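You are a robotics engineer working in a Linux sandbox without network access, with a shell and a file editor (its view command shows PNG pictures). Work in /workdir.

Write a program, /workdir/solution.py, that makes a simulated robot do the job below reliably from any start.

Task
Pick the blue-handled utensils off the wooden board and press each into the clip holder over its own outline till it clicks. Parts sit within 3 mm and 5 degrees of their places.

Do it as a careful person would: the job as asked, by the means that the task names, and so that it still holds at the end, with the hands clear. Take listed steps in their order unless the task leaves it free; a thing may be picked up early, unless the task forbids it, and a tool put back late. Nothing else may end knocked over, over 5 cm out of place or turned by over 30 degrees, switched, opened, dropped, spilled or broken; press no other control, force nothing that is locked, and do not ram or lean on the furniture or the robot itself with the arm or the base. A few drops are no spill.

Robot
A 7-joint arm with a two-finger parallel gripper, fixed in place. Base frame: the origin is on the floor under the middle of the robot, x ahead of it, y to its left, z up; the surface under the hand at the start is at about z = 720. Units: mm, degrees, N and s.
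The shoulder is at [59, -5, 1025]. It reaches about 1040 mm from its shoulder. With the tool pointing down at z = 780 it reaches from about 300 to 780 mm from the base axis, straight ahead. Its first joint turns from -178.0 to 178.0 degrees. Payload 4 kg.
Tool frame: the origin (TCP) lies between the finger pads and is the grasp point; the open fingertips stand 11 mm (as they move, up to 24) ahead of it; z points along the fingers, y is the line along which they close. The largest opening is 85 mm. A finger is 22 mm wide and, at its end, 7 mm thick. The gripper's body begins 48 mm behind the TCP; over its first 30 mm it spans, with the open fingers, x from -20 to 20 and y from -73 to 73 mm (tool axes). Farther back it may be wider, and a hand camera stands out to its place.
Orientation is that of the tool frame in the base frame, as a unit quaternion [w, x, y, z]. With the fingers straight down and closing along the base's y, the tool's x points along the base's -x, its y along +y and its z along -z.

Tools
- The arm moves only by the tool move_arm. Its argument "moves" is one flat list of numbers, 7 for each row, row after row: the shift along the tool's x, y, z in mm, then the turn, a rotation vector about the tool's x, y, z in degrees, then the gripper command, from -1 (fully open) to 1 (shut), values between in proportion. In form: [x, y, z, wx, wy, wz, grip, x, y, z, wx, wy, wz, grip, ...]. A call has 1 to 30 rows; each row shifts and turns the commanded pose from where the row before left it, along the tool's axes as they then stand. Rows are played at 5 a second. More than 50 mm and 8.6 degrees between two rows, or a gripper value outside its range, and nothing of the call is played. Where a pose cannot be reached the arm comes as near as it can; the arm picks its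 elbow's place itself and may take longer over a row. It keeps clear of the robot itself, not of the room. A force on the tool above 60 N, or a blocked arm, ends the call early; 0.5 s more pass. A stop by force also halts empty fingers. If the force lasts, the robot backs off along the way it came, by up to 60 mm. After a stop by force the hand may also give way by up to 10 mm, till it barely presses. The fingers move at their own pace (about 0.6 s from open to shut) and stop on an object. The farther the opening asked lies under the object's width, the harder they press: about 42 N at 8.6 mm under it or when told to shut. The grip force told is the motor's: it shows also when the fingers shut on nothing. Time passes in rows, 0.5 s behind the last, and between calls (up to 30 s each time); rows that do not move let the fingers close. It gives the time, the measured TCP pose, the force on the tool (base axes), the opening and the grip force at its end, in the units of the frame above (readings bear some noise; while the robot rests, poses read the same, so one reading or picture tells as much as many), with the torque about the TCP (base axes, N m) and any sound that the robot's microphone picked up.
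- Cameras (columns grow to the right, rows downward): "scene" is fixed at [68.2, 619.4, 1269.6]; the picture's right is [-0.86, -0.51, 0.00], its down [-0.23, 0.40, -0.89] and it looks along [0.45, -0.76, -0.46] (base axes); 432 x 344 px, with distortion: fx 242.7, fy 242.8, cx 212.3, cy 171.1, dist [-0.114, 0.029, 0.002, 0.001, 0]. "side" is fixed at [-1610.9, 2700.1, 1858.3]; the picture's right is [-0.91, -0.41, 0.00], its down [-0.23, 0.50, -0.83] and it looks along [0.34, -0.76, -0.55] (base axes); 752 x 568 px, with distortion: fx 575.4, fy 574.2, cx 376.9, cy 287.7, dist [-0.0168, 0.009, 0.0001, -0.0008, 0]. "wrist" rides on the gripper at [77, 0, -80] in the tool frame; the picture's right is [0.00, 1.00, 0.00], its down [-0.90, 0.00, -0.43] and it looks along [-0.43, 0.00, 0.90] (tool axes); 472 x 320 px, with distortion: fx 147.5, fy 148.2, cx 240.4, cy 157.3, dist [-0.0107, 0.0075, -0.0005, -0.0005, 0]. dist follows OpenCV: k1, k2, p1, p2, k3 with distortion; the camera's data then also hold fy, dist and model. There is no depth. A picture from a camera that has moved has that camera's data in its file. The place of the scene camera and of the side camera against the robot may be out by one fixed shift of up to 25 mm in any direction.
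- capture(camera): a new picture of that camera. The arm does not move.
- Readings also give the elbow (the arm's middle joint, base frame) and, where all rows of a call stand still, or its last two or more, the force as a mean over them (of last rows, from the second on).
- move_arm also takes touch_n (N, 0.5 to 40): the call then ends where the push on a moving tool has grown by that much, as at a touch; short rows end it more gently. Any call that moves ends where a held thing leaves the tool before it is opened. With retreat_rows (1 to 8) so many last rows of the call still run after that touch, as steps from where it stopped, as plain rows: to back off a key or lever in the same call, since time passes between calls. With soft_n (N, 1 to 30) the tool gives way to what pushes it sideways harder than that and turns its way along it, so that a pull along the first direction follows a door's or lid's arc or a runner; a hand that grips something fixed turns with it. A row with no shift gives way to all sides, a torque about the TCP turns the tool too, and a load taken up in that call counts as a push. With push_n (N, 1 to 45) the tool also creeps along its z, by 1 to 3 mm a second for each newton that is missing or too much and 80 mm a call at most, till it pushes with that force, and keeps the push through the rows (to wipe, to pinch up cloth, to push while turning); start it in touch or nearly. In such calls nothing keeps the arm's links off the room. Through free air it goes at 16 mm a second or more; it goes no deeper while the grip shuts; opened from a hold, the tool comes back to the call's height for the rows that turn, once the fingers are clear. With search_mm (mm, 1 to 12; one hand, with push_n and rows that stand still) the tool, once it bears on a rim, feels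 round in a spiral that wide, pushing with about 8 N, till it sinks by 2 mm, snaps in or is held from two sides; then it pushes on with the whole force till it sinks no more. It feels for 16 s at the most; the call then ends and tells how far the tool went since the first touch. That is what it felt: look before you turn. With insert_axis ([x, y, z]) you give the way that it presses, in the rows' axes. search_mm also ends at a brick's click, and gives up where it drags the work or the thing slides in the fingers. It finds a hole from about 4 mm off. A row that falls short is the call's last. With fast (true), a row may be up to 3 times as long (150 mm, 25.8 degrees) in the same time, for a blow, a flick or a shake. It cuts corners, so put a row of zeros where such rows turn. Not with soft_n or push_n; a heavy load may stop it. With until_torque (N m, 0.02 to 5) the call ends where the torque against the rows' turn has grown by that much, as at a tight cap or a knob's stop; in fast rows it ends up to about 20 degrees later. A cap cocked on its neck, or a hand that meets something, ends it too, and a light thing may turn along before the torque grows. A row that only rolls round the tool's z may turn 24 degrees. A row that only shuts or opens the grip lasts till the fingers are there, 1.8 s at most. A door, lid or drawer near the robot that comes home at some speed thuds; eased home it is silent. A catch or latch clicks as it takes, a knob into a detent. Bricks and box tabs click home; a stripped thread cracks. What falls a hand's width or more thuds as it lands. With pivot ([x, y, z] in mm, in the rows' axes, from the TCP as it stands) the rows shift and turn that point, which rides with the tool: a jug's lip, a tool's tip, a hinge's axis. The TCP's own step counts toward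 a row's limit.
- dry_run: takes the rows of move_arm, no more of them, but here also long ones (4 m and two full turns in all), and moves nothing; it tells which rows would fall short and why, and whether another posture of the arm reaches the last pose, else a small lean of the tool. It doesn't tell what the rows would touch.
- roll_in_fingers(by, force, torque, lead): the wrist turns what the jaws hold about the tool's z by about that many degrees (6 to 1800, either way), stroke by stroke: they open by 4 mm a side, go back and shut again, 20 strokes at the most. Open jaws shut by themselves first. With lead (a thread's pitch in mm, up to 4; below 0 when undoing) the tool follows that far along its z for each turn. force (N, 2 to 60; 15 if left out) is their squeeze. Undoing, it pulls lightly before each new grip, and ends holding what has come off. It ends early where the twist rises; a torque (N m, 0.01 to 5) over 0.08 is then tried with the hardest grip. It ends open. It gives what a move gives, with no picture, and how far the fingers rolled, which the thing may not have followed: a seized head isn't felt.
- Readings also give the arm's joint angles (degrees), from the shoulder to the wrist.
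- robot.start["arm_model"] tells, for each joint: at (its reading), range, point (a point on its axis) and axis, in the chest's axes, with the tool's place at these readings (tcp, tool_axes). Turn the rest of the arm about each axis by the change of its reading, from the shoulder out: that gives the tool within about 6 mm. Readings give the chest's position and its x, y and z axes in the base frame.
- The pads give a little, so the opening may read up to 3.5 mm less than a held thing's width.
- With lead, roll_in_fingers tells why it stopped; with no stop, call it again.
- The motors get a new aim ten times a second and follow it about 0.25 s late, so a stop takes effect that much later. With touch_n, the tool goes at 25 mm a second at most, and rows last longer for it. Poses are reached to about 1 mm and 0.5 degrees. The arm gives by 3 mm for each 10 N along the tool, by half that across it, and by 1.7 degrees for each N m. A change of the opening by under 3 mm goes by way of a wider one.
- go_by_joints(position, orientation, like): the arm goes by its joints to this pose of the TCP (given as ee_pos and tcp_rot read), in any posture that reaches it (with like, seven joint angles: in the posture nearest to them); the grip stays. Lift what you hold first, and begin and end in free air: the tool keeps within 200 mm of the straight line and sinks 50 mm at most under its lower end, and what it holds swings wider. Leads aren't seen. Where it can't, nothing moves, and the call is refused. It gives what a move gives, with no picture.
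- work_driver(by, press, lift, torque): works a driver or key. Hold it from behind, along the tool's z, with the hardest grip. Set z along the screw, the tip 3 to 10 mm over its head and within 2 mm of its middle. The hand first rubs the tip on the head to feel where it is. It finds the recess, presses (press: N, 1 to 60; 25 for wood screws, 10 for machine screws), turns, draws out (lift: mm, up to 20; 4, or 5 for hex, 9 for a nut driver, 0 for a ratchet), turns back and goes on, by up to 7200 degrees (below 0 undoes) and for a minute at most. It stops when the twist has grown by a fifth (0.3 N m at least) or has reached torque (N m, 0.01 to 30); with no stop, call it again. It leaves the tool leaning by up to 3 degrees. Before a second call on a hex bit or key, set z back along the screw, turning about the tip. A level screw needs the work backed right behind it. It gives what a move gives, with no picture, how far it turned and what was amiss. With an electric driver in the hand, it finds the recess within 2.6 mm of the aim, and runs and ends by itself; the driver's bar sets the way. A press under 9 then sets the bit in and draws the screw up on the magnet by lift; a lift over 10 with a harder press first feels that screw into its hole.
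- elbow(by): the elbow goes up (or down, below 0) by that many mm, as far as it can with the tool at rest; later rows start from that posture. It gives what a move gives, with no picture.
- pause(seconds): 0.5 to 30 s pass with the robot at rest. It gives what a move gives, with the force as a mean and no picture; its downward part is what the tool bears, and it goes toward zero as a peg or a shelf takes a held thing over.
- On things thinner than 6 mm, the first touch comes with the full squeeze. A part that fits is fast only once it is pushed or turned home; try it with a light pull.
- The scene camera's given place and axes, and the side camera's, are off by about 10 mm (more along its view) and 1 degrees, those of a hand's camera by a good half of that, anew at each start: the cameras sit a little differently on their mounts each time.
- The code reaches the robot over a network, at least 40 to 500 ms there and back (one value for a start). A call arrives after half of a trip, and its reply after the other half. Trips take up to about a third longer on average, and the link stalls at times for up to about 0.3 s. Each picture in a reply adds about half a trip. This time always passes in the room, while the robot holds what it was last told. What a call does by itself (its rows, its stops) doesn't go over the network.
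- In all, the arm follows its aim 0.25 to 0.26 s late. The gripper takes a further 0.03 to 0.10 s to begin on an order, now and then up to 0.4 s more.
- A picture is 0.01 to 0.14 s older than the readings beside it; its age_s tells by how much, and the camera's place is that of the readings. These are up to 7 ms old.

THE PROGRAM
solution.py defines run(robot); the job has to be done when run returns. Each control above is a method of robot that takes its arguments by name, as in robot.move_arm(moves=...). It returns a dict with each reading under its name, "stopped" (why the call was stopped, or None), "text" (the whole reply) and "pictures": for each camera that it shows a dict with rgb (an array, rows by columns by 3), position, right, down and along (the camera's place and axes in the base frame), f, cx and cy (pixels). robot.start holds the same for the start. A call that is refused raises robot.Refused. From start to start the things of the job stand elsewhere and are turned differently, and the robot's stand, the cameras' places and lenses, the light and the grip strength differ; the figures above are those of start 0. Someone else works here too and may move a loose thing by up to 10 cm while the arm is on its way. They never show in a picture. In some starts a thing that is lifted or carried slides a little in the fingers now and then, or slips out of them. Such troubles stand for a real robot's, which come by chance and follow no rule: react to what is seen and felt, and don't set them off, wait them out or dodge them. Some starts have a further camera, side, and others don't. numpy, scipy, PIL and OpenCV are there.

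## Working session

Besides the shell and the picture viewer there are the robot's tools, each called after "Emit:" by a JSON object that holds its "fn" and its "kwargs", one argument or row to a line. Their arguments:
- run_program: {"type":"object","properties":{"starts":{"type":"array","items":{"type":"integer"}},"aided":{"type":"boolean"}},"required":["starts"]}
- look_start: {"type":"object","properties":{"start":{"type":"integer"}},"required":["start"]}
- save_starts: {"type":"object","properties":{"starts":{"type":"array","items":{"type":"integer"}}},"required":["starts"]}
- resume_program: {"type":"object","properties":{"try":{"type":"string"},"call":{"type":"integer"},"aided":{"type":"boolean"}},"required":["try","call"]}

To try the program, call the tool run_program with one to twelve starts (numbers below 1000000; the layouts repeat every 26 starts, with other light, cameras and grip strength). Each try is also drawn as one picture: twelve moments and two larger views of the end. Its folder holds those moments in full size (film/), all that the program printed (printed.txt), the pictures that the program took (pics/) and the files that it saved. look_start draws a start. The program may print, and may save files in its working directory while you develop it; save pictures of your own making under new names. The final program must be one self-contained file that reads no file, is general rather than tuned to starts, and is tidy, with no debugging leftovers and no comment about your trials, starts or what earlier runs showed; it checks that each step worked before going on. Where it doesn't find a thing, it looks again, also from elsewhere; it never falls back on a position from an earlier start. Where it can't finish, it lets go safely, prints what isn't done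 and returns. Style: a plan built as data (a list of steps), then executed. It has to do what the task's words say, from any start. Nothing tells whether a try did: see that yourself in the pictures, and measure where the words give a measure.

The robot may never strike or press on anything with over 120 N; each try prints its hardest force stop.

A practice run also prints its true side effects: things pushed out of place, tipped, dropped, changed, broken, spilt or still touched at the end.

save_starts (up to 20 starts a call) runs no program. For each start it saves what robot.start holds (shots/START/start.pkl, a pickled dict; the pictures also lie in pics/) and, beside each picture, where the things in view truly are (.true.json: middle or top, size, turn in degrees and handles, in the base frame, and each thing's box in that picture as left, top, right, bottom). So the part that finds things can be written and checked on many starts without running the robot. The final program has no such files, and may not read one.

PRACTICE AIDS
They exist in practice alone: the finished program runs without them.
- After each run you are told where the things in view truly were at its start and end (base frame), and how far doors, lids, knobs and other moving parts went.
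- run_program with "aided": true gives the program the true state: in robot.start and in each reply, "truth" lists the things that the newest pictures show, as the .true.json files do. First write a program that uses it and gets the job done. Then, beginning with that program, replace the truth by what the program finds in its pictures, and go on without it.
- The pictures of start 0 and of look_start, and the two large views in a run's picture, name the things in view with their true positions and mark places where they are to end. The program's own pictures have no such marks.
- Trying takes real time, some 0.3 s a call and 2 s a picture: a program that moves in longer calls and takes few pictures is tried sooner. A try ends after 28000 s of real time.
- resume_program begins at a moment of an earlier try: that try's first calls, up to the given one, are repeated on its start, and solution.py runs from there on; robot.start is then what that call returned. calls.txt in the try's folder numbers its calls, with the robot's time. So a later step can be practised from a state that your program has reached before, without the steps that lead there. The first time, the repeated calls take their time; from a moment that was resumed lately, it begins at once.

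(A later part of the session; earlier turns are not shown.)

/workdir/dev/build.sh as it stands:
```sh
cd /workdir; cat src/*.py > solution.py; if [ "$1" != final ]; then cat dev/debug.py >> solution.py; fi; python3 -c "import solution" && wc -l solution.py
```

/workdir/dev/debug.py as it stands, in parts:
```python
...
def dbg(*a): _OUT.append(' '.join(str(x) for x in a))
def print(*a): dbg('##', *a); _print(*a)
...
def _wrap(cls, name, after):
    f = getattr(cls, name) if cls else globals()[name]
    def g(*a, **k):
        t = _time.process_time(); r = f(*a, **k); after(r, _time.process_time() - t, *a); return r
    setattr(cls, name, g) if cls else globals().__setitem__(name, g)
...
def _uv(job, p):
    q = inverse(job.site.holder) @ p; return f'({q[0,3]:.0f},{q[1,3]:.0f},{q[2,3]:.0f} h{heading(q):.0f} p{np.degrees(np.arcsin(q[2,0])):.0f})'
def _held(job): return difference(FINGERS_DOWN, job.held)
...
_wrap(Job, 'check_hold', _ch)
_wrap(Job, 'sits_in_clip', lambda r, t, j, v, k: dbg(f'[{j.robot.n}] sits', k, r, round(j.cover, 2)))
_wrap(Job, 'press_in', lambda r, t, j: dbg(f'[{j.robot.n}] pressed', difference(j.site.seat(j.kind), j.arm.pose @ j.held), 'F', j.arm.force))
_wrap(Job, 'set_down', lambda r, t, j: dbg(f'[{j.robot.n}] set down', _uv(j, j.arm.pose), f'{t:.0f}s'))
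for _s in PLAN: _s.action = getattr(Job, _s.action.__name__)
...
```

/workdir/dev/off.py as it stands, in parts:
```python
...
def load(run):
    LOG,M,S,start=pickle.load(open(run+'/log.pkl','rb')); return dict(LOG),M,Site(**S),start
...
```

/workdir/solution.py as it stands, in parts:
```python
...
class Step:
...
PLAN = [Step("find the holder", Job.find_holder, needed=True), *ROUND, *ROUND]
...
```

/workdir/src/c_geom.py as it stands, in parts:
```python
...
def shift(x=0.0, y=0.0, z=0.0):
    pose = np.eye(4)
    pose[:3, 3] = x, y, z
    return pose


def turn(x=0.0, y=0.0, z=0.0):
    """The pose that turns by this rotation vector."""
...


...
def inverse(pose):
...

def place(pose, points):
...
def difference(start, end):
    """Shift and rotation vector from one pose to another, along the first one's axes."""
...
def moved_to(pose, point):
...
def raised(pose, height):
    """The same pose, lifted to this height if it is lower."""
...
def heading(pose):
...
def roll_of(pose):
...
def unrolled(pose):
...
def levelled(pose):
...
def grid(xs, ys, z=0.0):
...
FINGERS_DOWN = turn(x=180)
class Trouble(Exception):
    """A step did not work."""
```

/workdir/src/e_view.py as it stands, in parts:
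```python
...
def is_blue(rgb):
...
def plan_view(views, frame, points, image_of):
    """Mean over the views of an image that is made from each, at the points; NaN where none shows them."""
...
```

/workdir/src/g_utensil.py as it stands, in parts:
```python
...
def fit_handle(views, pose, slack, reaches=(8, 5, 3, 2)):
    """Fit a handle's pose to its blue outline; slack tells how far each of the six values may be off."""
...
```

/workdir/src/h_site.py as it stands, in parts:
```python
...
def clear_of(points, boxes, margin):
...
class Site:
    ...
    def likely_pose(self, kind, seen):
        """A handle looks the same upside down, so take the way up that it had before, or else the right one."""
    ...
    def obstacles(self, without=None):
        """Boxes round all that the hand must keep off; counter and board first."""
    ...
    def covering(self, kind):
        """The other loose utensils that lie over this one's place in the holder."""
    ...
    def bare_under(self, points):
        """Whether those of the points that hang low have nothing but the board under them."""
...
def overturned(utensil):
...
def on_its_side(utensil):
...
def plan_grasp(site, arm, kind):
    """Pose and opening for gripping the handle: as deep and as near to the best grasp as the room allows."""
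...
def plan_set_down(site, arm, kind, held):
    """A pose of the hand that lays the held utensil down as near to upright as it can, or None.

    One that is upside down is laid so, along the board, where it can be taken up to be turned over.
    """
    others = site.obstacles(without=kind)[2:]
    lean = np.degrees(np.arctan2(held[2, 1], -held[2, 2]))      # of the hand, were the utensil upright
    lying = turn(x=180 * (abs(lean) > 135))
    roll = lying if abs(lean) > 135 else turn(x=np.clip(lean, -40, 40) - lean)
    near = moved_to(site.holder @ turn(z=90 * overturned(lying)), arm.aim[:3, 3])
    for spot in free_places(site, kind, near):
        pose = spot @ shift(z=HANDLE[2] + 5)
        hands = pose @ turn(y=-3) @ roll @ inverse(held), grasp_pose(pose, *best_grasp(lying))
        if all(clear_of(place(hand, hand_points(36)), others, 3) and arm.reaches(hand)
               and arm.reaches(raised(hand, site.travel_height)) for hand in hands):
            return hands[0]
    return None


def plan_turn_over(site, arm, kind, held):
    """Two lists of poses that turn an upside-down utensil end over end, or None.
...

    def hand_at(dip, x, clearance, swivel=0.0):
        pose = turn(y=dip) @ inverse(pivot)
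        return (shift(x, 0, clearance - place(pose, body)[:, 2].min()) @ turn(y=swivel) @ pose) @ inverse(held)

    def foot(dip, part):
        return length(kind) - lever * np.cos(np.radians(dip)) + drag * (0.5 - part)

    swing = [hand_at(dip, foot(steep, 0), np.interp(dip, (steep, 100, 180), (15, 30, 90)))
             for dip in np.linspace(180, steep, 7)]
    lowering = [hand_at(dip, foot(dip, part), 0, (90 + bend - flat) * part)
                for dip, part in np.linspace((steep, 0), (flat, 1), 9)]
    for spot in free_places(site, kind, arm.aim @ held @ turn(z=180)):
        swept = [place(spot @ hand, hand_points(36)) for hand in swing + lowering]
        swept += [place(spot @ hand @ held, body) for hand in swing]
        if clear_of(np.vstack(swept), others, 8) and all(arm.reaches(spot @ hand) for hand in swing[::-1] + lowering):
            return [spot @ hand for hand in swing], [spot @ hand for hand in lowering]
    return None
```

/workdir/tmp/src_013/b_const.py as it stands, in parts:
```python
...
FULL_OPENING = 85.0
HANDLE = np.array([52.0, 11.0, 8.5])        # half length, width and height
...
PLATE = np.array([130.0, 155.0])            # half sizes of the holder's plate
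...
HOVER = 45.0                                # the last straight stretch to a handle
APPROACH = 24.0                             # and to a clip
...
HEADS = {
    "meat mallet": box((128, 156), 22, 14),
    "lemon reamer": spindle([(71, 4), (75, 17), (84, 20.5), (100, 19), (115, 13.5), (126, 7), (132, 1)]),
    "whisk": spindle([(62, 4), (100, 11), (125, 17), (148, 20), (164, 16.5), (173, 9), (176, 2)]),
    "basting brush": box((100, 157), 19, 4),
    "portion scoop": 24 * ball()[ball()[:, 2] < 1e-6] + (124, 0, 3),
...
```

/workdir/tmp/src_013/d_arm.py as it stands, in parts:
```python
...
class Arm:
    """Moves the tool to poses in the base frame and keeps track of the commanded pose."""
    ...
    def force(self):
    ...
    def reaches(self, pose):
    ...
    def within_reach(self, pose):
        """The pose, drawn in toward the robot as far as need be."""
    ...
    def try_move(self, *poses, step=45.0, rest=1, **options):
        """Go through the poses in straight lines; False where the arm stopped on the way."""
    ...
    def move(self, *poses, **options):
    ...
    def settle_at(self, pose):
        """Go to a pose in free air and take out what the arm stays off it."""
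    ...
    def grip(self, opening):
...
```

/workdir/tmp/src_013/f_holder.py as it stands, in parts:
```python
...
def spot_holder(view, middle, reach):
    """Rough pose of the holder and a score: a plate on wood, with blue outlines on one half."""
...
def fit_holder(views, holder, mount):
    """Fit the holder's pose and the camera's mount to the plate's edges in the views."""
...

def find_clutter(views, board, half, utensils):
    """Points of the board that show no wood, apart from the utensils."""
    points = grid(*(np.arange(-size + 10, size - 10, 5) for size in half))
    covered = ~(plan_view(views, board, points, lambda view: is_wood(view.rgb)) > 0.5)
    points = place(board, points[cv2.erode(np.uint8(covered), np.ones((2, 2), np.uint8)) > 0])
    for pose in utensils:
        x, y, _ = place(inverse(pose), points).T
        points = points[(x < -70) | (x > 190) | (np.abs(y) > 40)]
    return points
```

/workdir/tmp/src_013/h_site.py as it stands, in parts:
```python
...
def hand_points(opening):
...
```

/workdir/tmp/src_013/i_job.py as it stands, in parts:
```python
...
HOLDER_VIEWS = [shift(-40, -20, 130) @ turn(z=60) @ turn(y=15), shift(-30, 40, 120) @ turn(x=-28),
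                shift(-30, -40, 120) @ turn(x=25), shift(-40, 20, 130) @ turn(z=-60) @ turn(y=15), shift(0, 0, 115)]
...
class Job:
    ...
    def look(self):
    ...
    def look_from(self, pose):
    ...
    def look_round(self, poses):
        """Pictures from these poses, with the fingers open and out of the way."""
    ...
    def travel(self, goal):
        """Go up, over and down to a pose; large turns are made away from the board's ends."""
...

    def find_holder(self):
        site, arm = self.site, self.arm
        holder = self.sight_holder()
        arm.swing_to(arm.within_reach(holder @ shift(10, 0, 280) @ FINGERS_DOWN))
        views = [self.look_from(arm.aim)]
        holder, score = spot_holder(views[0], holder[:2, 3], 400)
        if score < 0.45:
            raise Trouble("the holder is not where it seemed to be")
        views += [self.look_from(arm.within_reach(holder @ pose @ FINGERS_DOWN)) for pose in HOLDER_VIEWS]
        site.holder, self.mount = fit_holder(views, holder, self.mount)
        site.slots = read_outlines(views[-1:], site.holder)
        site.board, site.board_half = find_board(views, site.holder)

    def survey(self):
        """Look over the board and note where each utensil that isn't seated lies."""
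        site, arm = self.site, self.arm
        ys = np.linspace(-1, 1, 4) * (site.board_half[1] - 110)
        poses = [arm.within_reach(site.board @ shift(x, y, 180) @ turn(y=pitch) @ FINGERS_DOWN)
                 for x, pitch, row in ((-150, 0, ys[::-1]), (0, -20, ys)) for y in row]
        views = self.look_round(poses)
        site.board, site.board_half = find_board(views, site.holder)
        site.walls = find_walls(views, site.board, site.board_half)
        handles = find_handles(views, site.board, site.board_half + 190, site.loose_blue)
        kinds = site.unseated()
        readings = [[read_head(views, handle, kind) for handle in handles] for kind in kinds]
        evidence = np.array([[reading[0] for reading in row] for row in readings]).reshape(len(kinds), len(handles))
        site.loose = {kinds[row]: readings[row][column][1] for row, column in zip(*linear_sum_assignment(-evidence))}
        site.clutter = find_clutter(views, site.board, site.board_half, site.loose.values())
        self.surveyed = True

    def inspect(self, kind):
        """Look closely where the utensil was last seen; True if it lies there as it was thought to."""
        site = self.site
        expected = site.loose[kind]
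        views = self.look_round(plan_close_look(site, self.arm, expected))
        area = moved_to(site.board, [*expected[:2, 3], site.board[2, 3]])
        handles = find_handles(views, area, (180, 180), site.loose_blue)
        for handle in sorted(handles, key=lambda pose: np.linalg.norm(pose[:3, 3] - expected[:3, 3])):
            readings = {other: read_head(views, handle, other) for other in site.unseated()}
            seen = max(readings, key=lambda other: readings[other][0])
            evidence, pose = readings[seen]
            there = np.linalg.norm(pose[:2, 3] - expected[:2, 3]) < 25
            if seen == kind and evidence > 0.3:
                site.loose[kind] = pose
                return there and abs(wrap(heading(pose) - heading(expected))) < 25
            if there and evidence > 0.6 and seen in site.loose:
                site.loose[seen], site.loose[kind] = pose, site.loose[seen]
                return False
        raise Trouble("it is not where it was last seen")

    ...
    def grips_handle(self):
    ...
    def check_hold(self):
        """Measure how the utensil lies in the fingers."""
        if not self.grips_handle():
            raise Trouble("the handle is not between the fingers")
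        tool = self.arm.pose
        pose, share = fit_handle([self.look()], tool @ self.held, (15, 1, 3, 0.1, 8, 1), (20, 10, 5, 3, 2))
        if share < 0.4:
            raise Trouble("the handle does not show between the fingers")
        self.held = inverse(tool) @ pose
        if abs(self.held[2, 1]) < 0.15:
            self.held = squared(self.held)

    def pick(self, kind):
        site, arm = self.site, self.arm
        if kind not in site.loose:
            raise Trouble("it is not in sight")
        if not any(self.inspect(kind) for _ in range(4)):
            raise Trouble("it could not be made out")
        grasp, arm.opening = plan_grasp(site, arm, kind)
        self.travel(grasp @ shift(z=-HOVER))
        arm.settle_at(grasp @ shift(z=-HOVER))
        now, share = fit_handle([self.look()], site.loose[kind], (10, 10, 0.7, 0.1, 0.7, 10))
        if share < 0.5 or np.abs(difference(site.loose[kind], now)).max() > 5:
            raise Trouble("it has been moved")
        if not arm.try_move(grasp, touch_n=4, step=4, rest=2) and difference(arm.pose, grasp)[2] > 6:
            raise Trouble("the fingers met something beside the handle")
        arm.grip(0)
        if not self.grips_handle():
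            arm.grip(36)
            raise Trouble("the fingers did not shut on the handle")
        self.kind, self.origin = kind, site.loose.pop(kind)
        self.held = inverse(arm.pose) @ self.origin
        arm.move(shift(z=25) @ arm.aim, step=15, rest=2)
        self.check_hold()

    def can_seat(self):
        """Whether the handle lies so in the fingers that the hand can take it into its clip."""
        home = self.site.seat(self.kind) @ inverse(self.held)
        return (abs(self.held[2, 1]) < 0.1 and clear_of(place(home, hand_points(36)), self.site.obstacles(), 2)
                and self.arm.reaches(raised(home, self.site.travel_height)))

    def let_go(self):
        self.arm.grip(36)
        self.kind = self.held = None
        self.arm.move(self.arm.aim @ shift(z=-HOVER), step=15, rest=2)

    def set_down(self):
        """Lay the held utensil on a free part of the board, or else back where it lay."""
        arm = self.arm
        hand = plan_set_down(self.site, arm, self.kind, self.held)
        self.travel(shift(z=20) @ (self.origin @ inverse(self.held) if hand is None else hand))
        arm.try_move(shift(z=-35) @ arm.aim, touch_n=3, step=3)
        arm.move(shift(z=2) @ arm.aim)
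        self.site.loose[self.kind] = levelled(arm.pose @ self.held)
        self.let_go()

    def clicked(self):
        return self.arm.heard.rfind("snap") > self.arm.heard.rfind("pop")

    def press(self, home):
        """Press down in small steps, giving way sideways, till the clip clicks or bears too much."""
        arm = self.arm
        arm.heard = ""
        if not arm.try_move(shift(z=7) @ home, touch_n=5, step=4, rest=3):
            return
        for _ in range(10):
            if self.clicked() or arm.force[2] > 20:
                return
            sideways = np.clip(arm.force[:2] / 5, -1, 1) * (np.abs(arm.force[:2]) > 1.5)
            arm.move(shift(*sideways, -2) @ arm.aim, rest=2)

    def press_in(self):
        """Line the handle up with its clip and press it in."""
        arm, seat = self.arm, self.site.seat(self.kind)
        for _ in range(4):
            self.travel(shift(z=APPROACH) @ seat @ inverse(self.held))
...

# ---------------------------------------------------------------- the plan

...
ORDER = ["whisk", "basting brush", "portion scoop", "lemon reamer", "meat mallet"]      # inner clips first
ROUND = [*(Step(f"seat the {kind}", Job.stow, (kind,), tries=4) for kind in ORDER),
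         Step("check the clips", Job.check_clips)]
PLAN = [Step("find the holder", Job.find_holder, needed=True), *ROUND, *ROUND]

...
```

```bash
cd /workdir; python3 - <<'E'
def sub(f,a,b):
    s=open(f).read(); assert s.count(a)==1,(f,a,s.count(a)); open(f,'w').write(s.replace(a,b))
sub('src/h_site.py','''        if all(clear_of(place(hand, hand_points(36)), others, 3) and arm.reaches(hand)
               and arm.reaches(raised(hand, site.travel_height)) for hand in hands):
            return hands[0]''','''        points = np.vstack([place(hand, hand_points(36)) for hand in hands])
        if (clear_of(points, others, 3) and site.bare_under(points)
                and all(arm.reaches(hand) and arm.reaches(raised(hand, site.travel_height)) for hand in hands)):
            return hands[0]''')
sub('src/f_holder.py','''def find_clutter(views, board, half, utensils):
    """Points of the board that show no wood, apart from the utensils."""''','''def find_clutter(views, board, half, holder, utensils):
    """Points of the board that show no wood, apart from the holder and the utensils."""''')
sub('src/f_holder.py','''    for pose in utensils:
''','''    points = points[(np.abs(place(inverse(holder), points)[:, :2]) > PLATE + 10).any(1)]
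    for pose in utensils:
''')
J='src/i_job.py'
sub(J,'''        views = [self.look_from(arm.aim)]
        holder, score = spot_holder(views[0], holder[:2, 3], 400)
        if score < 0.45:
            raise Trouble("the holder is not where it seemed to be")
        views += [self.look_from(arm.within_reach(holder @ pose @ FINGERS_DOWN)) for pose in HOLDER_VIEWS]
''','''        views = [self.look_from(arm.aim)]
        holder, score = spot_holder(views[0], holder[:2, 3], 400)
        if score < 0.45:
            raise Trouble("the holder is not where it seemed to be")
        views += [self.look_from(pose) for pose in self.holder_views(holder)]
''')
sub(J,'''    def find_holder(self):''','''    def holder_views(self, holder):
        return [self.arm.within_reach(holder @ pose @ FINGERS_DOWN) for pose in HOLDER_VIEWS]

    def find_holder(self):''')
sub(J,'''        site.loose = {kinds[row]: readings[row][column][1] for row, column in zip(*linear_sum_assignment(-evidence))}
        site.clutter = find_clutter(views, site.board, site.board_half, site.loose.values())
''','''        site.loose = {kinds[row]: site.likely_pose(kinds[row], readings[row][column][1])
                      for row, column in zip(*linear_sum_assignment(-evidence))}
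        site.clutter = find_clutter(views, site.board, site.board_half, site.holder, site.loose.values())
''')
sub(J,'''                site.loose[kind] = pose
''','''                site.loose[kind] = site.likely_pose(kind, pose)
''')
sub(J,'pose, share = fit_handle([self.look()], tool','pose, share, _ = fit_handle([self.look()], tool')
sub(J,'now, share = fit_handle(','now, share, _ = fit_handle(')
sub(J,'''        self.kind, self.origin = kind, site.loose.pop(kind)
''','''        self.kind, self.origin = kind, site.loose.pop(kind)
        narrow = arm.width < HANDLE[1] + HANDLE[2]
        if abs(grasp[2, 1]) < 0.15 and narrow != on_its_side(self.origin):
            self.origin = unrolled(self.origin) @ turn(x=90 * narrow)
''')
s=open(J).read()
a=s.index('    def can_seat(self):'); b=s.index('# ---------------------------------------------------------------- the plan')
s=s[:a]+'''    def can_seat(self):
        """Whether the handle lies so in the fingers that the hand can take it into its clip."""
        home = self.site.seat(self.kind) @ inverse(self.held)
        return (abs(home[2, 1]) < 0.1 and home[2, 2] < -0.9 and self.arm.width < 2 * HANDLE[1] + 0.9
                and clear_of(place(home, hand_points(36)), self.site.obstacles(), 2)
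                and self.arm.reaches(raised(home, self.site.travel_height)))

    def let_go(self):
        self.arm.grip(32)
        self.kind = self.held = None
        self.arm.move(self.arm.aim @ shift(z=-HOVER), step=15, rest=2)

    def lower_and_let_go(self, lying):
        """Lower the utensil till it touches, let go, and note how it lies."""
        arm = self.arm
        arm.try_move(shift(z=-40) @ arm.aim, touch_n=3, step=3)
        arm.move(shift(z=2 + 5 * abs(arm.aim[2, 1])) @ arm.aim)
        self.site.loose[self.kind] = moved_to(lying, (arm.pose @ self.held)[:3, 3])
        self.let_go()

    def set_down(self):
        """Lay the held utensil on a free part of the board, or else back where it lay."""
        hand = plan_set_down(self.site, self.arm, self.kind, self.held)
        if hand is None:
            hand = self.origin @ inverse(self.held)
        self.travel(shift(z=20) @ hand)
        self.lower_and_let_go(levelled(hand @ self.held) @ turn(x=180 * overturned(hand @ self.held)))

    def turn_over(self):
        """Lay an upside-down utensil right way up; False if this grasp or the room doesn't allow it."""
        arm = self.arm
        plan = plan_turn_over(self.site, arm, self.kind, self.held)
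        if plan is None:
            return False
        swing, lowering = plan
        self.travel(swing[0])
        arm.move(*swing[1:], rest=2)
        arm.try_move(shift(z=-30) @ arm.aim, touch_n=2, step=2)
        offset = shift(z=arm.pose[2, 3] - lowering[0][2, 3])
        lying = levelled(swing[-1] @ self.held)
        arm.try_move(*(offset @ pose for pose in lowering[1:]), touch_n=15)
        self.lower_and_let_go(lying)
        return True

    def clicked(self):
        return self.arm.heard.rfind("snap") > self.arm.heard.rfind("pop")

    def press(self, home):
        """Press down in small steps, giving way sideways, till the clip has clicked and bears, or bears too much."""
        arm = self.arm
        arm.heard = ""
        if not arm.try_move(shift(z=7) @ home, touch_n=5, step=4, rest=3):
            return
        for _ in range(12):
            if arm.force[2] > (6 if self.clicked() else 18):
                return
            sideways = np.clip(arm.force[:2] / 5, -1, 1) * (np.abs(arm.force[:2]) > 1.5)
            arm.move(shift(*sideways, -2) @ arm.aim, rest=2)

    def press_in(self):
        """Line the handle up with its clip and press it in; False if it must be taken up anew first."""
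        arm, seat = self.arm, self.site.seat(self.kind)
        silent = 0
        for _ in range(5):
            self.travel(shift(z=APPROACH) @ seat @ inverse(self.held))
            self.check_hold()
            if silent == 2:         # it goes right down and doesn't click, so it is upside down
                self.held = self.held @ turn(x=180)
            if not self.can_seat():
                return False
            home = seat @ inverse(self.held)
            arm.settle_at(shift(z=APPROACH) @ home)
            self.press(home)
            if self.clicked():
                return True
            silent += arm.pose[2, 3] - home[2, 3] < 2
        raise Trouble("it did not click")

    def sits_in_clip(self, views, kind):
        top = grid(np.arange(-46, 47, 2), (-5, 0, 5), HANDLE[2])
        return np.nanmean(plan_view(views, self.site.seat(kind), top, lambda view: is_blue(view.rgb))) > 0.75

    def stow(self, kind):
        """Pick up one utensil, set it right as need be, and click it into its clip."""
        if kind in self.site.seated:
            return
        if not self.surveyed:
            self.survey()
        for other in self.site.covering(kind):
            self.pick(other)
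            self.set_down()
        for _ in range(6):
            self.pick(kind)
            if self.can_seat() and self.press_in():
                self.let_go()
                if not (self.clicked() and self.sits_in_clip([self.look()], kind)):
                    raise Trouble("it does not sit in its clip")
                self.site.seated.add(kind)
                return
            if not (overturned(self.arm.pose @ self.held) and self.turn_over()):
                self.set_down()
        raise Trouble("it could not be taken up so that it fits its clip")

    # ---- ending

    def check_clips(self):
        """Look at all the clips once more."""
        site, arm = self.site, self.arm
        views = self.look_round([arm.within_reach(site.holder @ shift(-50, y, 150) @ FINGERS_DOWN) for y in (-60, 60)])
        site.seated = {kind for kind in site.seated if self.sits_in_clip(views, kind)}
        self.surveyed = False

    def recover(self):
        """Lay down what is in the hand, lift the hand clear, and see whether the holder has shifted."""
        if self.kind and self.grips_handle():
            self.set_down()
        elif self.arm.opening < FULL_OPENING:
            self.let_go()
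        self.upset = self.surveyed = False
        if self.site.board is not None:
            views = self.look_round(self.holder_views(self.site.holder))
            self.site.holder, self.mount = fit_holder(views, self.site.holder, self.mount)


'''+s[b:]
s=s.replace('tries=4) for kind','tries=5) for kind').replace('*ROUND, *ROUND]','*ROUND, *ROUND]')
open(J,'w').write(s)
D='dev/debug.py'
sub(D,"dbg(f'[{j.robot.n}] sits', k, r, round(j.cover, 2))","dbg(f'[{j.robot.n}] sits', k, r)")
sub(D,"p{np.degrees(np.arcsin(q[2,0])):.0f})'","p{np.degrees(np.arcsin(q[2,0])):.0f} r{roll_of(q):.0f})'")
sub(D,"_wrap(Job, 'set_down',","_wrap(Job, 'turn_over', lambda r, t, j: dbg(f'[{j.robot.n}] turn over', r, _uv(j, j.arm.pose), f'{t:.0f}s'))\n_wrap(Job, 'recover', lambda r, t, j: j.site.holder is not None and dbg(f'[{j.robot.n}] holder again', j.site.holder[:3, 3], round(heading(j.site.holder), 1), 'mount', difference(np.eye(4), j.mount)))\n_wrap(Job, 'set_down',")
sub(D,"dbg(f'[{j.robot.n}] pressed',","dbg(f'[{j.robot.n}] pressed', r,")
E
cat > tmp/t3.py <<'E'
exec(open('dev/off.py').read())
class R: pass
def mk(run):
    L,M,site,start=load(run); r=R(); r.start=start; arm=Arm(r); return L,M,site,arm
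L,M,site,arm=mk('runs/013_start41')
print(site.loose.keys(), site.seated)
t=time.time(); g,o=plan_grasp(site,arm,'lemon reamer'); print(difference(levelled(site.loose['lemon reamer']),g@FINGERS_DOWN),o,time.time()-t)
for run in ['runs/013_start37','runs/013_start32','runs/013_start39']:
  L,M,site,arm=mk(run)
  site.clutter=site.clutter[(np.abs(place(inverse(site.holder), site.clutter)[:, :2]) > PLATE + 10).any(1)]
  for kind in HEADS:
    site.seated=set(HEADS)-{kind}; site.loose={}
    arm.aim=shift(z=40)@site.seat(kind)@FINGERS_DOWN
    held=shift(z=17)@FINGERS_DOWN@turn(x=180)
    t=time.time(); h=plan_set_down(site,arm,kind,held)
    if h is None: print(kind,'no set down'); continue
    site.loose[kind]=shift(z=-4)@levelled(h@held)@turn(x=180); t1=time.time()
    g,o=plan_grasp(site,arm,kind); t2=time.time(); U=site.loose.pop(kind); held=inverse(g)@U; arm.aim=g
    p=plan_turn_over(site,arm,kind,held); t3=time.time()
    print(kind,difference(site.holder,levelled(U)),difference(levelled(U),g@FINGERS_DOWN),o,'|',p and difference(site.holder,levelled(p[0][-1]@held)),p and difference(site.holder,p[1][-1]@FINGERS_DOWN),np.round([t1-t,t2-t1,t3-t2],1))
E
python3 tmp/t3.py
```

```text
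dict_keys(['lemon reamer']) {'whisk', 'portion scoop', 'meat mallet', 'basting brush'}
[ 15.9   1.7  18.1 -16.    0.    0. ] 29 1.0183477401733398
meat mallet [-57.2 240.4   2.5   0.    0.   89.9] [-45.9  -0.   14.4  -0.  -44.   -0. ] 36 | [-76.9 358.1 159.4   0.    0.   89.9] [-77.3 192.3  52.1   0.    0.  -90.1] [0.3 0.1 8.4]
lemon reamer [-57.2 240.4   2.5   0.    0.   89.9] [-45.9  -0.   14.4  -0.  -44.   -0. ] 36 | [-56.9 342.2 132.4   0.    0.   89.9] [-57.3 192.   49.2   0.    0.  -90.1] [ 0.5  0.1 12.3]
whisk [-57.2 240.4   2.5   0.    0.   89.9] [-45.9  -0.   14.4  -0.  -44.   -0. ] 36 | None None [0.3 0.1 8.1]
basting brush [-57.2 240.4   2.5   0.    0.   89.9] [-45.9  -0.   14.4  -0.  -44.   -0. ] 36 | [-76.9 358.7 156.9   0.    0.   89.9] [-77.3 192.3  42.3   0.    0.  -90.1] [0.2 0.1 8.1]
portion scoop [-57.2 240.4   2.5   0.    0.   89.9] [-45.9  -0.   14.4  -0.  -44.   -0. ] 36 | [-76.9 352.8 147.5   0.    0.   89.9] [-77.3 192.2  54.5   0.    0.  -90.1] [ 0.2  0.1 11. ]
meat mallet [-58.2 240.2   2.5   0.    0.   90. ] [-45.9   0.   14.4  -0.  -44.   -0. ] 36 | [-78.2 357.9 159.4   0.    0.   90. ] [-78.2 192.1  52.1   0.    0.  -90. ] [0.4 0.1 9.8]
lemon reamer [-58.2 240.2   2.5   0.    0.   90. ] [-45.9   0.   14.4  -0.  -44.   -0. ] 36 | [-78.2 218.4 132.4  -0.   -0.  -90. ] [-78.2 368.6  49.2  -0.    0.   90. ] [0.4 0.1 0.3]
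whisk [-58.2 240.2   2.5   0.    0.   90. ] [-45.9   0.   14.4  -0.  -44.   -0. ] 36 | None None [0.3 0.1 7.9]
basting brush [-58.2 240.2   2.5   0.    0.   90. ] [-45.9   0.   14.4  -0.  -44.   -0. ] 36 | [-78.2 358.6 156.9   0.    0.   90. ] [-78.2 192.1  42.3   0.    0.  -90. ] [0.2 0.1 8.2]
portion scoop [-58.2 240.2   2.5   0.    0.   90. ] [-45.9   0.   14.4  -0.  -44.   -0. ] 36 | [-78.2 352.6 147.5   0.    0.   90. ] [-78.2 192.   54.5   0.    0.  -90. ] [ 0.2  0.1 10.5]
meat mallet [-58.2 240.2   2.5   0.    0.   90. ] [-45.9   0.   14.4  -0.  -44.   -0. ] 36 | [-58.2 222.6 159.4  -0.   -0.  -90. ] [-58.2 388.4  52.1   0.   -0.   90. ] [0.4 0.1 0.2]
lemon reamer [-58.2 240.2   2.5   0.    0.   90. ] [-45.9   0.   14.4  -0.  -44.   -0. ] 36 | [-58.2 218.4 132.4  -0.   -0.  -90. ] [-58.2 368.6  49.2   0.   -0.   90. ] [0.3 0.1 0.2]
whisk [-58.2 240.2   2.5   0.    0.   90. ] [-45.9   0.   14.4  -0.  -44.   -0. ] 36 | [-78.2 229.4 174.1  -0.   -0.  -90. ] [-78.2 408.2  56.9   0.   -0.   90. ] [0.3 0.1 0.3]
basting brush [-58.2 240.2   2.5   0.    0.   90. ] [-45.9   0.   14.4  -0.  -44.   -0. ] 36 | [-58.2 221.9 156.9  -0.   -0.  -90. ] [-58.2 388.4  42.3   0.   -0.   90. ] [0.2 0.1 0.2]
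portion scoop [-58.2 240.2   2.5   0.    0.   90. ] [-45.9   0.   14.4  -0.  -44.   -0. ] 36 | [-58.3 227.9 147.5  -0.   -0.  -90. ] [-58.2 388.5  54.5   0.   -0.   90. ] [0.1 0.1 0.2]
```

```bash
cd /workdir; python3 - <<'E'
def sub(f,a,b):
    s=open(f).read(); assert s.count(a)==1,(f,a,s.count(a)); open(f,'w').write(s.replace(a,b))
sub('src/h_site.py','''np.interp(dip, (steep, 100, 180), (15, 30, 90)))
             for dip in np.linspace(180, steep, 7)]''','''np.interp(dip, (steep, 100, 130), (15, 30, 75)))
             for dip in np.linspace(90 + bend, steep, 5)]''')
E
python3 tmp/t3.py
```

```text
dict_keys(['lemon reamer']) {'portion scoop', 'basting brush', 'meat mallet', 'whisk'}
[ 15.9   1.7  18.1 -16.    0.    0. ] 29 1.1202499866485596
meat mallet [-57.2 240.4   2.5   0.    0.   89.9] [-45.9  -0.   14.4  -0.  -44.   -0. ] 36 | [ 46.  236.9 159.4   0.    0.  -45.1] [-70.9 354.4  52.1  -0.   -0.  134.9] [0.4 0.1 1.8]
lemon reamer [-57.2 240.4   2.5   0.    0.   89.9] [-45.9  -0.   14.4  -0.  -44.   -0. ] 36 | [ 34.8 228.1 132.4   0.    0.  -45.1] [-71.2 334.6  49.2  -0.   -0.  134.9] [0.3 0.1 2.1]
whisk [-57.2 240.4   2.5   0.    0.   89.9] [-45.9  -0.   14.4  -0.  -44.   -0. ] 36 | [ 55.3 247.6 174.1   0.    0.  -45.1] [-70.8 374.3  56.9  -0.   -0.  134.9] [0.2 0.1 1.8]
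basting brush [-57.2 240.4   2.5   0.    0.   89.9] [-45.9  -0.   14.4  -0.  -44.   -0. ] 36 | [ 46.5 236.5 156.9   0.    0.  -45.1] [-70.9 354.4  42.3  -0.   -0.  134.9] [0.2 0.1 2. ]
portion scoop [-57.2 240.4   2.5   0.    0.   89.9] [-45.9  -0.   14.4  -0.  -44.   -0. ] 36 | [ 42.3 240.7 147.5   0.    0.  -45.1] [-71.  354.5  54.5  -0.   -0.  134.9] [0.2 0.1 2.1]
meat mallet [-58.2 240.2   2.5   0.    0.   90. ] [-45.9   0.   14.4  -0.  -44.   -0. ] 36 | [ 44.9 237.1 159.4   0.    0.  -45. ] [-72.3 354.3  52.1  -0.   -0.  135. ] [0.4 0.1 2. ]
lemon reamer [-58.2 240.2   2.5   0.    0.   90. ] [-45.9   0.   14.4  -0.  -44.   -0. ] 36 | [-78.2 218.4 132.4  -0.   -0.  -90. ] [-78.2 368.6  49.2  -0.    0.   90. ] [0.3 0.1 0.3]
whisk [-58.2 240.2   2.5   0.    0.   90. ] [-45.9   0.   14.4  -0.  -44.   -0. ] 36 | [-58.2 371.1 174.1   0.    0.   90. ] [-58.2 192.3  56.9   0.    0.  -90. ] [0.3 0.1 5.8]
basting brush [-58.2 240.2   2.5   0.    0.   90. ] [-45.9   0.   14.4  -0.  -44.   -0. ] 36 | [ 45.4 236.6 156.9   0.    0.  -45. ] [-72.3 354.3  42.3  -0.   -0.  135. ] [0.2 0.1 2.4]
portion scoop [-58.2 240.2   2.5   0.    0.   90. ] [-45.9   0.   14.4  -0.  -44.   -0. ] 36 | [ 41.2 240.8 147.5   0.    0.  -45. ] [-72.3 354.3  54.5  -0.   -0.  135. ] [0.2 0.1 2.7]
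meat mallet [-58.2 240.2   2.5   0.    0.   90. ] [-45.9   0.   14.4  -0.  -44.   -0. ] 36 | [-58.2 222.6 159.4  -0.   -0.  -90. ] [-58.2 388.4  52.1   0.   -0.   90. ] [0.4 0.1 0.3]
lemon reamer [-58.2 240.2   2.5   0.    0.   90. ] [-45.9   0.   14.4  -0.  -44.   -0. ] 36 | [-58.2 218.4 132.4  -0.   -0.  -90. ] [-58.2 368.6  49.2   0.   -0.   90. ] [0.5 0.1 0.3]
whisk [-58.2 240.2   2.5   0.    0.   90. ] [-45.9   0.   14.4  -0.  -44.   -0. ] 36 | [-78.2 229.4 174.1  -0.   -0.  -90. ] [-78.2 408.2  56.9   0.   -0.   90. ] [0.3 0.1 0.3]
basting brush [-58.2 240.2   2.5   0.    0.   90. ] [-45.9   0.   14.4  -0.  -44.   -0. ] 36 | [-58.2 221.9 156.9  -0.   -0.  -90. ] [-58.2 388.4  42.3   0.   -0.   90. ] [0.3 0.1 0.2]
portion scoop [-58.2 240.2   2.5   0.    0.   90. ] [-45.9   0.   14.4  -0.  -44.   -0. ] 36 | [-58.3 227.9 147.5  -0.   -0.  -90. ] [-58.2 388.5  54.5   0.   -0.   90. ] [0.2 0.1 0.2]
```

```bash
cd /workdir; cat >> dev/debug.py <<'E'

def _premark(job):
    if job.robot.start['t'] > 1:
        job.site.seated = set(HEADS); job.check_clips(); dbg('premarked', job.site.seated)
PLAN.insert(1, Step('premark', _premark))
E
cat > dev/build.sh <<'E'
cd /workdir; cat src/*.py > solution.py
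if [ "$1" != final ]; then cat dev/debug.py >> solution.py; if [ -n "$1" ]; then cat dev/$1.py >> solution.py; fi; fi
python3 -c "import solution" && wc -l solution.py
E
sh dev/build.sh; sed -n '80,86p' runs/013_start37/calls.txt;  sed -n '218,224p' runs/013_start32/calls.txt
```

```text
1300 solution.py
80 186.2 s capture
81 192.4 s move_arm
82 193.6 s move_arm
83 195.6 s move_arm
84 198.9 s move_arm
85 200.3 s move_arm
86 200.6 s capture
218 392.0 s capture
219 398.8 s move_arm
220 399.7 s move_arm
221 401.4 s move_arm
222 404.2 s move_arm
223 405.4 s move_arm
224 405.4 s capture
```

Emit:
{"fn": "resume_program", "kwargs": {
  "try": "013_start37",
  "call": 83
}}

```text
start 37: the program ran to its end; ended at 484 s after 131 calls; force stops 0; side effects: blue brush is still touched; clip holder is still touched; picture: runs/014_start37/film.png
truly, at the start (base frame, mm): blue-handled portion scoop middle [615.0, 328.0, 741.0], turned -87.0 degrees; blue-handled basting brush middle [620.0, 404.0, 740.0], turned 88.0 degrees; blue-handled whisk middle [438.0, 175.0, 741.0], turned 102.0 degrees; blue-handled lemon reamer middle [609.0, -338.0, 749.0], turned -87.0 degrees; blue-handled meat mallet middle [625.0, -263.0, 744.0], turned 92.0 degrees; small end plug middle [533.0, 509.0, 735.0], turned 0.0 degrees; rinse nozzle middle [579.0, 509.0, 735.0], turned 0.0 degrees; rinse nozzle middle [625.0, 509.0, 735.0], turned 0.0 degrees; rinse nozzle middle [533.0, 561.0, 735.0], turned 0.0 degrees; rinse nozzle block middle [579.0, 535.0, 726.0], turned -90.0 degrees; small end plug middle [579.0, 561.0, 735.0], turned 0.0 degrees; rinse nozzle middle [625.0, 561.0, 735.0], turned 0.0 degrees; red-handled portion scoop middle [795.0, 310.0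, 741.0], turned 4.0 degrees; long wooden board middle [660.0, 35.0, 726.0], turned -90.0 degrees; brass thumb nut middle [715.0, 500.0, 729.0], turned 0.0 degrees; utensil clip holder middle [625.0, -55.0, 750.0], turned -90.0 degrees
truly, at the end (base frame, mm): blue-handled portion scoop middle [615.0, 328.0, 741.0], turned -87.0 degrees; blue-handled basting brush middle [483.0, 40.0, 994.0], turned -37.0 degrees; blue-handled whisk middle [625.0, -50.0, 764.0], turned -90.0 degrees; blue-handled lemon reamer middle [611.0, -338.0, 749.0], turned -87.0 degrees; blue-handled meat mallet middle [508.0, -259.0, 740.0], turned 95.0 degrees; utensil clip holder middle [623.0, -50.0, 750.0], turned -90.0 degrees; long wooden board middle [661.0, 35.0, 726.0], turned -90.0 degrees; dessert fork middle [803.0, -9.0, 742.0], turned 93.0 degrees
: the arm stopped on its way (stopped in row 4: the arm was blocked (forearm on something outside); the commanded pose is now the measured one)
seat the portion scoop: the arm stopped on its way (stopped in row 4: the arm was blocked (forearm on something outside); the commanded pose is now the measured one)
seat the lemon reamer: the arm stopped on its way (stopped in row 4: the arm was blocked (forearm on something outside); the commanded pose is now the measured one)
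seat the lemon reamer: the arm stopped on its way (stopped in row 4: the arm was blocked (forearm on something outside); the commanded pose is now the measured one)
seat the lemon reamer: the arm stopped on its way (stopped in row 4: the arm was blocked (forearm on something outside); the commanded pose is now the measured one)
seat the lemon reamer: the arm stopped on its way (stopped in row 4: the arm was blocked (forearm on something outside); the commanded pose is now the measured one)
seat the lemon reamer: the arm stopped on its way (stopped in row 4: the arm was blocked (forearm on something outside); the commanded pose is now the measured one)
seat the meat mallet: the arm stopped on its way (stopped in row 4: the arm was blocked (forearm on something outside); the commanded pose is now the measured one)
seat the meat mallet: the arm stopped on its way (stopped in row 4: the arm was blocked (forearm on something outside); the commanded pose is now the measured one)
seat the meat mallet: the arm stopped on its way (stopped in row 4: the arm was blocked (forearm on something outside); the commanded pose is now the measured one)
seat the meat mallet: the arm stopped on its way (stopped in row 4: the arm was blocked (forearm on something outside); the commanded pose is now the measured one)
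seat the meat mallet: the arm stopped on its way (stopped in row 4: the arm was blocked (forearm on something outside); the commanded pose is now the measured one)
check the clips: the arm stopped on its way (stopped in row 4: the arm was blocked (forearm on something outside); the commanded pose is now the measured one)
check the clips: the arm stopped on its way (stopped in row 4: the arm was blocked (forearm on something outside); the commanded pose is now the measured one)
check the clips: the arm stopped on its way (stopped in row 4: the arm was blocked (forearm on something outside); the commanded pose is now the measured one)
Not seated: basting brush, portion scoop, lemon reamer, meat mallet
```

```bash
cd /workdir; cut -c1-230 runs/014_start37/dbg.txt | head -30; sed -n '83,130p' runs/014_start37/calls.txt | tr '\n' ';'
```

```text
[14] holder [624.7 -55.6 738.7] 0.1 mount [  2.4 -10.    0.2   0.2  -0.   -0. ] board (38,89,-7 h-1 p0 r0) [174.  405.8] 8s
[19] sits meat mallet False
[19] sits portion scoop False
[19] sits lemon reamer False
[19] sits whisk True
[19] sits basting brush False
premarked {'whisk'}
[36] survey {'mallet': '(52,-206,4 h-178 p1 r-0)', 'reamer': '(-55,-285,6 h3 p5 r-0)', 'brush': '(-70,155,21 h65 p-9 r0)', 'scoop': '(-57,381,4 h3 p4 r-0)'} walls ['(36,-382,-19 h-90 p0 r0)', '(36,684,-19 h90 p0 r0)'] board (36,89
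[41] inspect basting brush True (-70,157,22 h65 p-9 r-0) 2s
   grasp [ 0.   0.  16.5 -0.  -0.   0. ] 36 0s
[50] held [ -0.2   0.  -16.7   0.    8.9   0. ] share 0.97 w 21.9
[52] held [ -0.2   0.  -16.7   0.    8.1   0. ] share 0.92 w 21.9
   [61] stop: None  [562.6   5.3 780.3] F [-0.2 -0.9  7.3] M [-0.01, 0.1, 0.01] w 21.9 
   [62] stop: None  [562.6   5.3 780.3] F [-2.  -0.4  9.3] M [-0.01, 0.1, -0.04] w 21.9 
   [63] stop: None  [562.7   5.3 780.2] F [-3.3 -0.6 14. ] M [0.04, 0.1, 0.02] w 21.9 
   [64] stop: None  [562.7   5.4 780.1] F [-3.2 -0.4 15.1] M [0.07, -0.05, 0.0] w 21.9 
   [65] stop: None  [562.9   5.5 780.1] F [-3.8 -2.5 19.6] M [0.03, 0.04, -0.02] w 21.9 
[67] held [ -0.2   0.  -16.5   0.    9.4   0. ] share 0.94 w 21.9
   [74] stop: None  [562.1   5.4 779.8] F [0.1 0.  5.3] M [0.06, 0.14, -0.01] w 21.9 
   [75] stop: None  [562.1   5.4 779.8] F [-1.6 -0.6  9.6] M [0.04, 0.13, -0.02] w 21.9 
   [76] stop: None  [562.1   5.5 779.7] F [-2.9 -1.4 13.5] M [0.03, 0.14, 0.02] w 21.9 
   [77] stop: None  [562.1   5.5 779.7] F [-3.2 -1.4 17.6] M [0.04, 0.07, -0.02] w 21.9 
   [78] stop: None  [562.1   5.5 779.6] F [-4.8 -0.4 19.9] M [0.04, 0.01, 0.0] w 21.9 
[80] held [ -0.1   0.  -16.2   0.   14.3   0. ] share 1.04 w 21.9
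[80] pressed False [ -0.1   2.   24.2 179.5  -0.   -7.9] F [ 0.4  0.  -1. ]
[80] turn over False (-63,63,65 h0 p9 r180) 0s
   [81] stop: stopped in row 20: the arm was blocked (forearm on something  [499.6  40.4 857.1] F [ 0.2 -0.2  0.3] M [-0.13, -0.05, 0.02] w 21.9 
## seat the basting brush: the arm stopped on its way (stopped in row 20: the arm was blocked (forearm on something outside); the commanded pose is now the measured one)
   [82] stop: stopped in row 5: the arm was blocked (forearm on something   [444.9  32.8 867.2] F [ 0.2 -0.2 -0.6] M [-0.01, 0.0, 0.04] w 21.9 
## seat the basting brush: the arm stopped on its way (stopped in row 5: the arm was blocked (forearm on something outside); the commanded pose is now the measured one)
83 192.8 s move_arm;84 193.0 s capture;85 199.5 s go_by_joints;86 201.2 s move_arm;87 201.5 s capture;88 206.3 s move_arm;89 206.6 s capture;90 209.6 s move_arm;91 210.0 s capture;92 212.7 s move_arm;93 213.0 s capture;94 215.9 s move_arm;95 216.2 s capture;96 219.2 s move_arm;97 219.4 s capture;98 223.2 s move_arm;99 224.2 s move_arm;100 224.4 s capture;101 226.3 s move_arm;102 226.6 s capture;103 230.1 s move_arm;104 231.1 s move_arm;105 231.4 s capture;106 233.7 s move_arm;107 234.0 s capture;108 236.4 s move_arm;109 236.6 s capture;110 238.9 s move_arm;111 239.3 s capture;112 241.4 s move_arm;113 241.6 s capture;114 244.0 s move_arm;115 244.3 s capture;116 246.6 s move_arm;117 246.9 s capture;118 249.2 s move_arm;119 249.5 s capture;120 270.9 s move_arm;121 271.8 s move_arm;122 272.1 s capture;123 273.9 s move_arm;124 274.2 s capture;125 278.5 s move_arm;126 279.9 s move_arm;127 281.2 s move_arm;128 282.6 s move_arm;129 282.9 s capture;130 286.9 s move_arm;
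```

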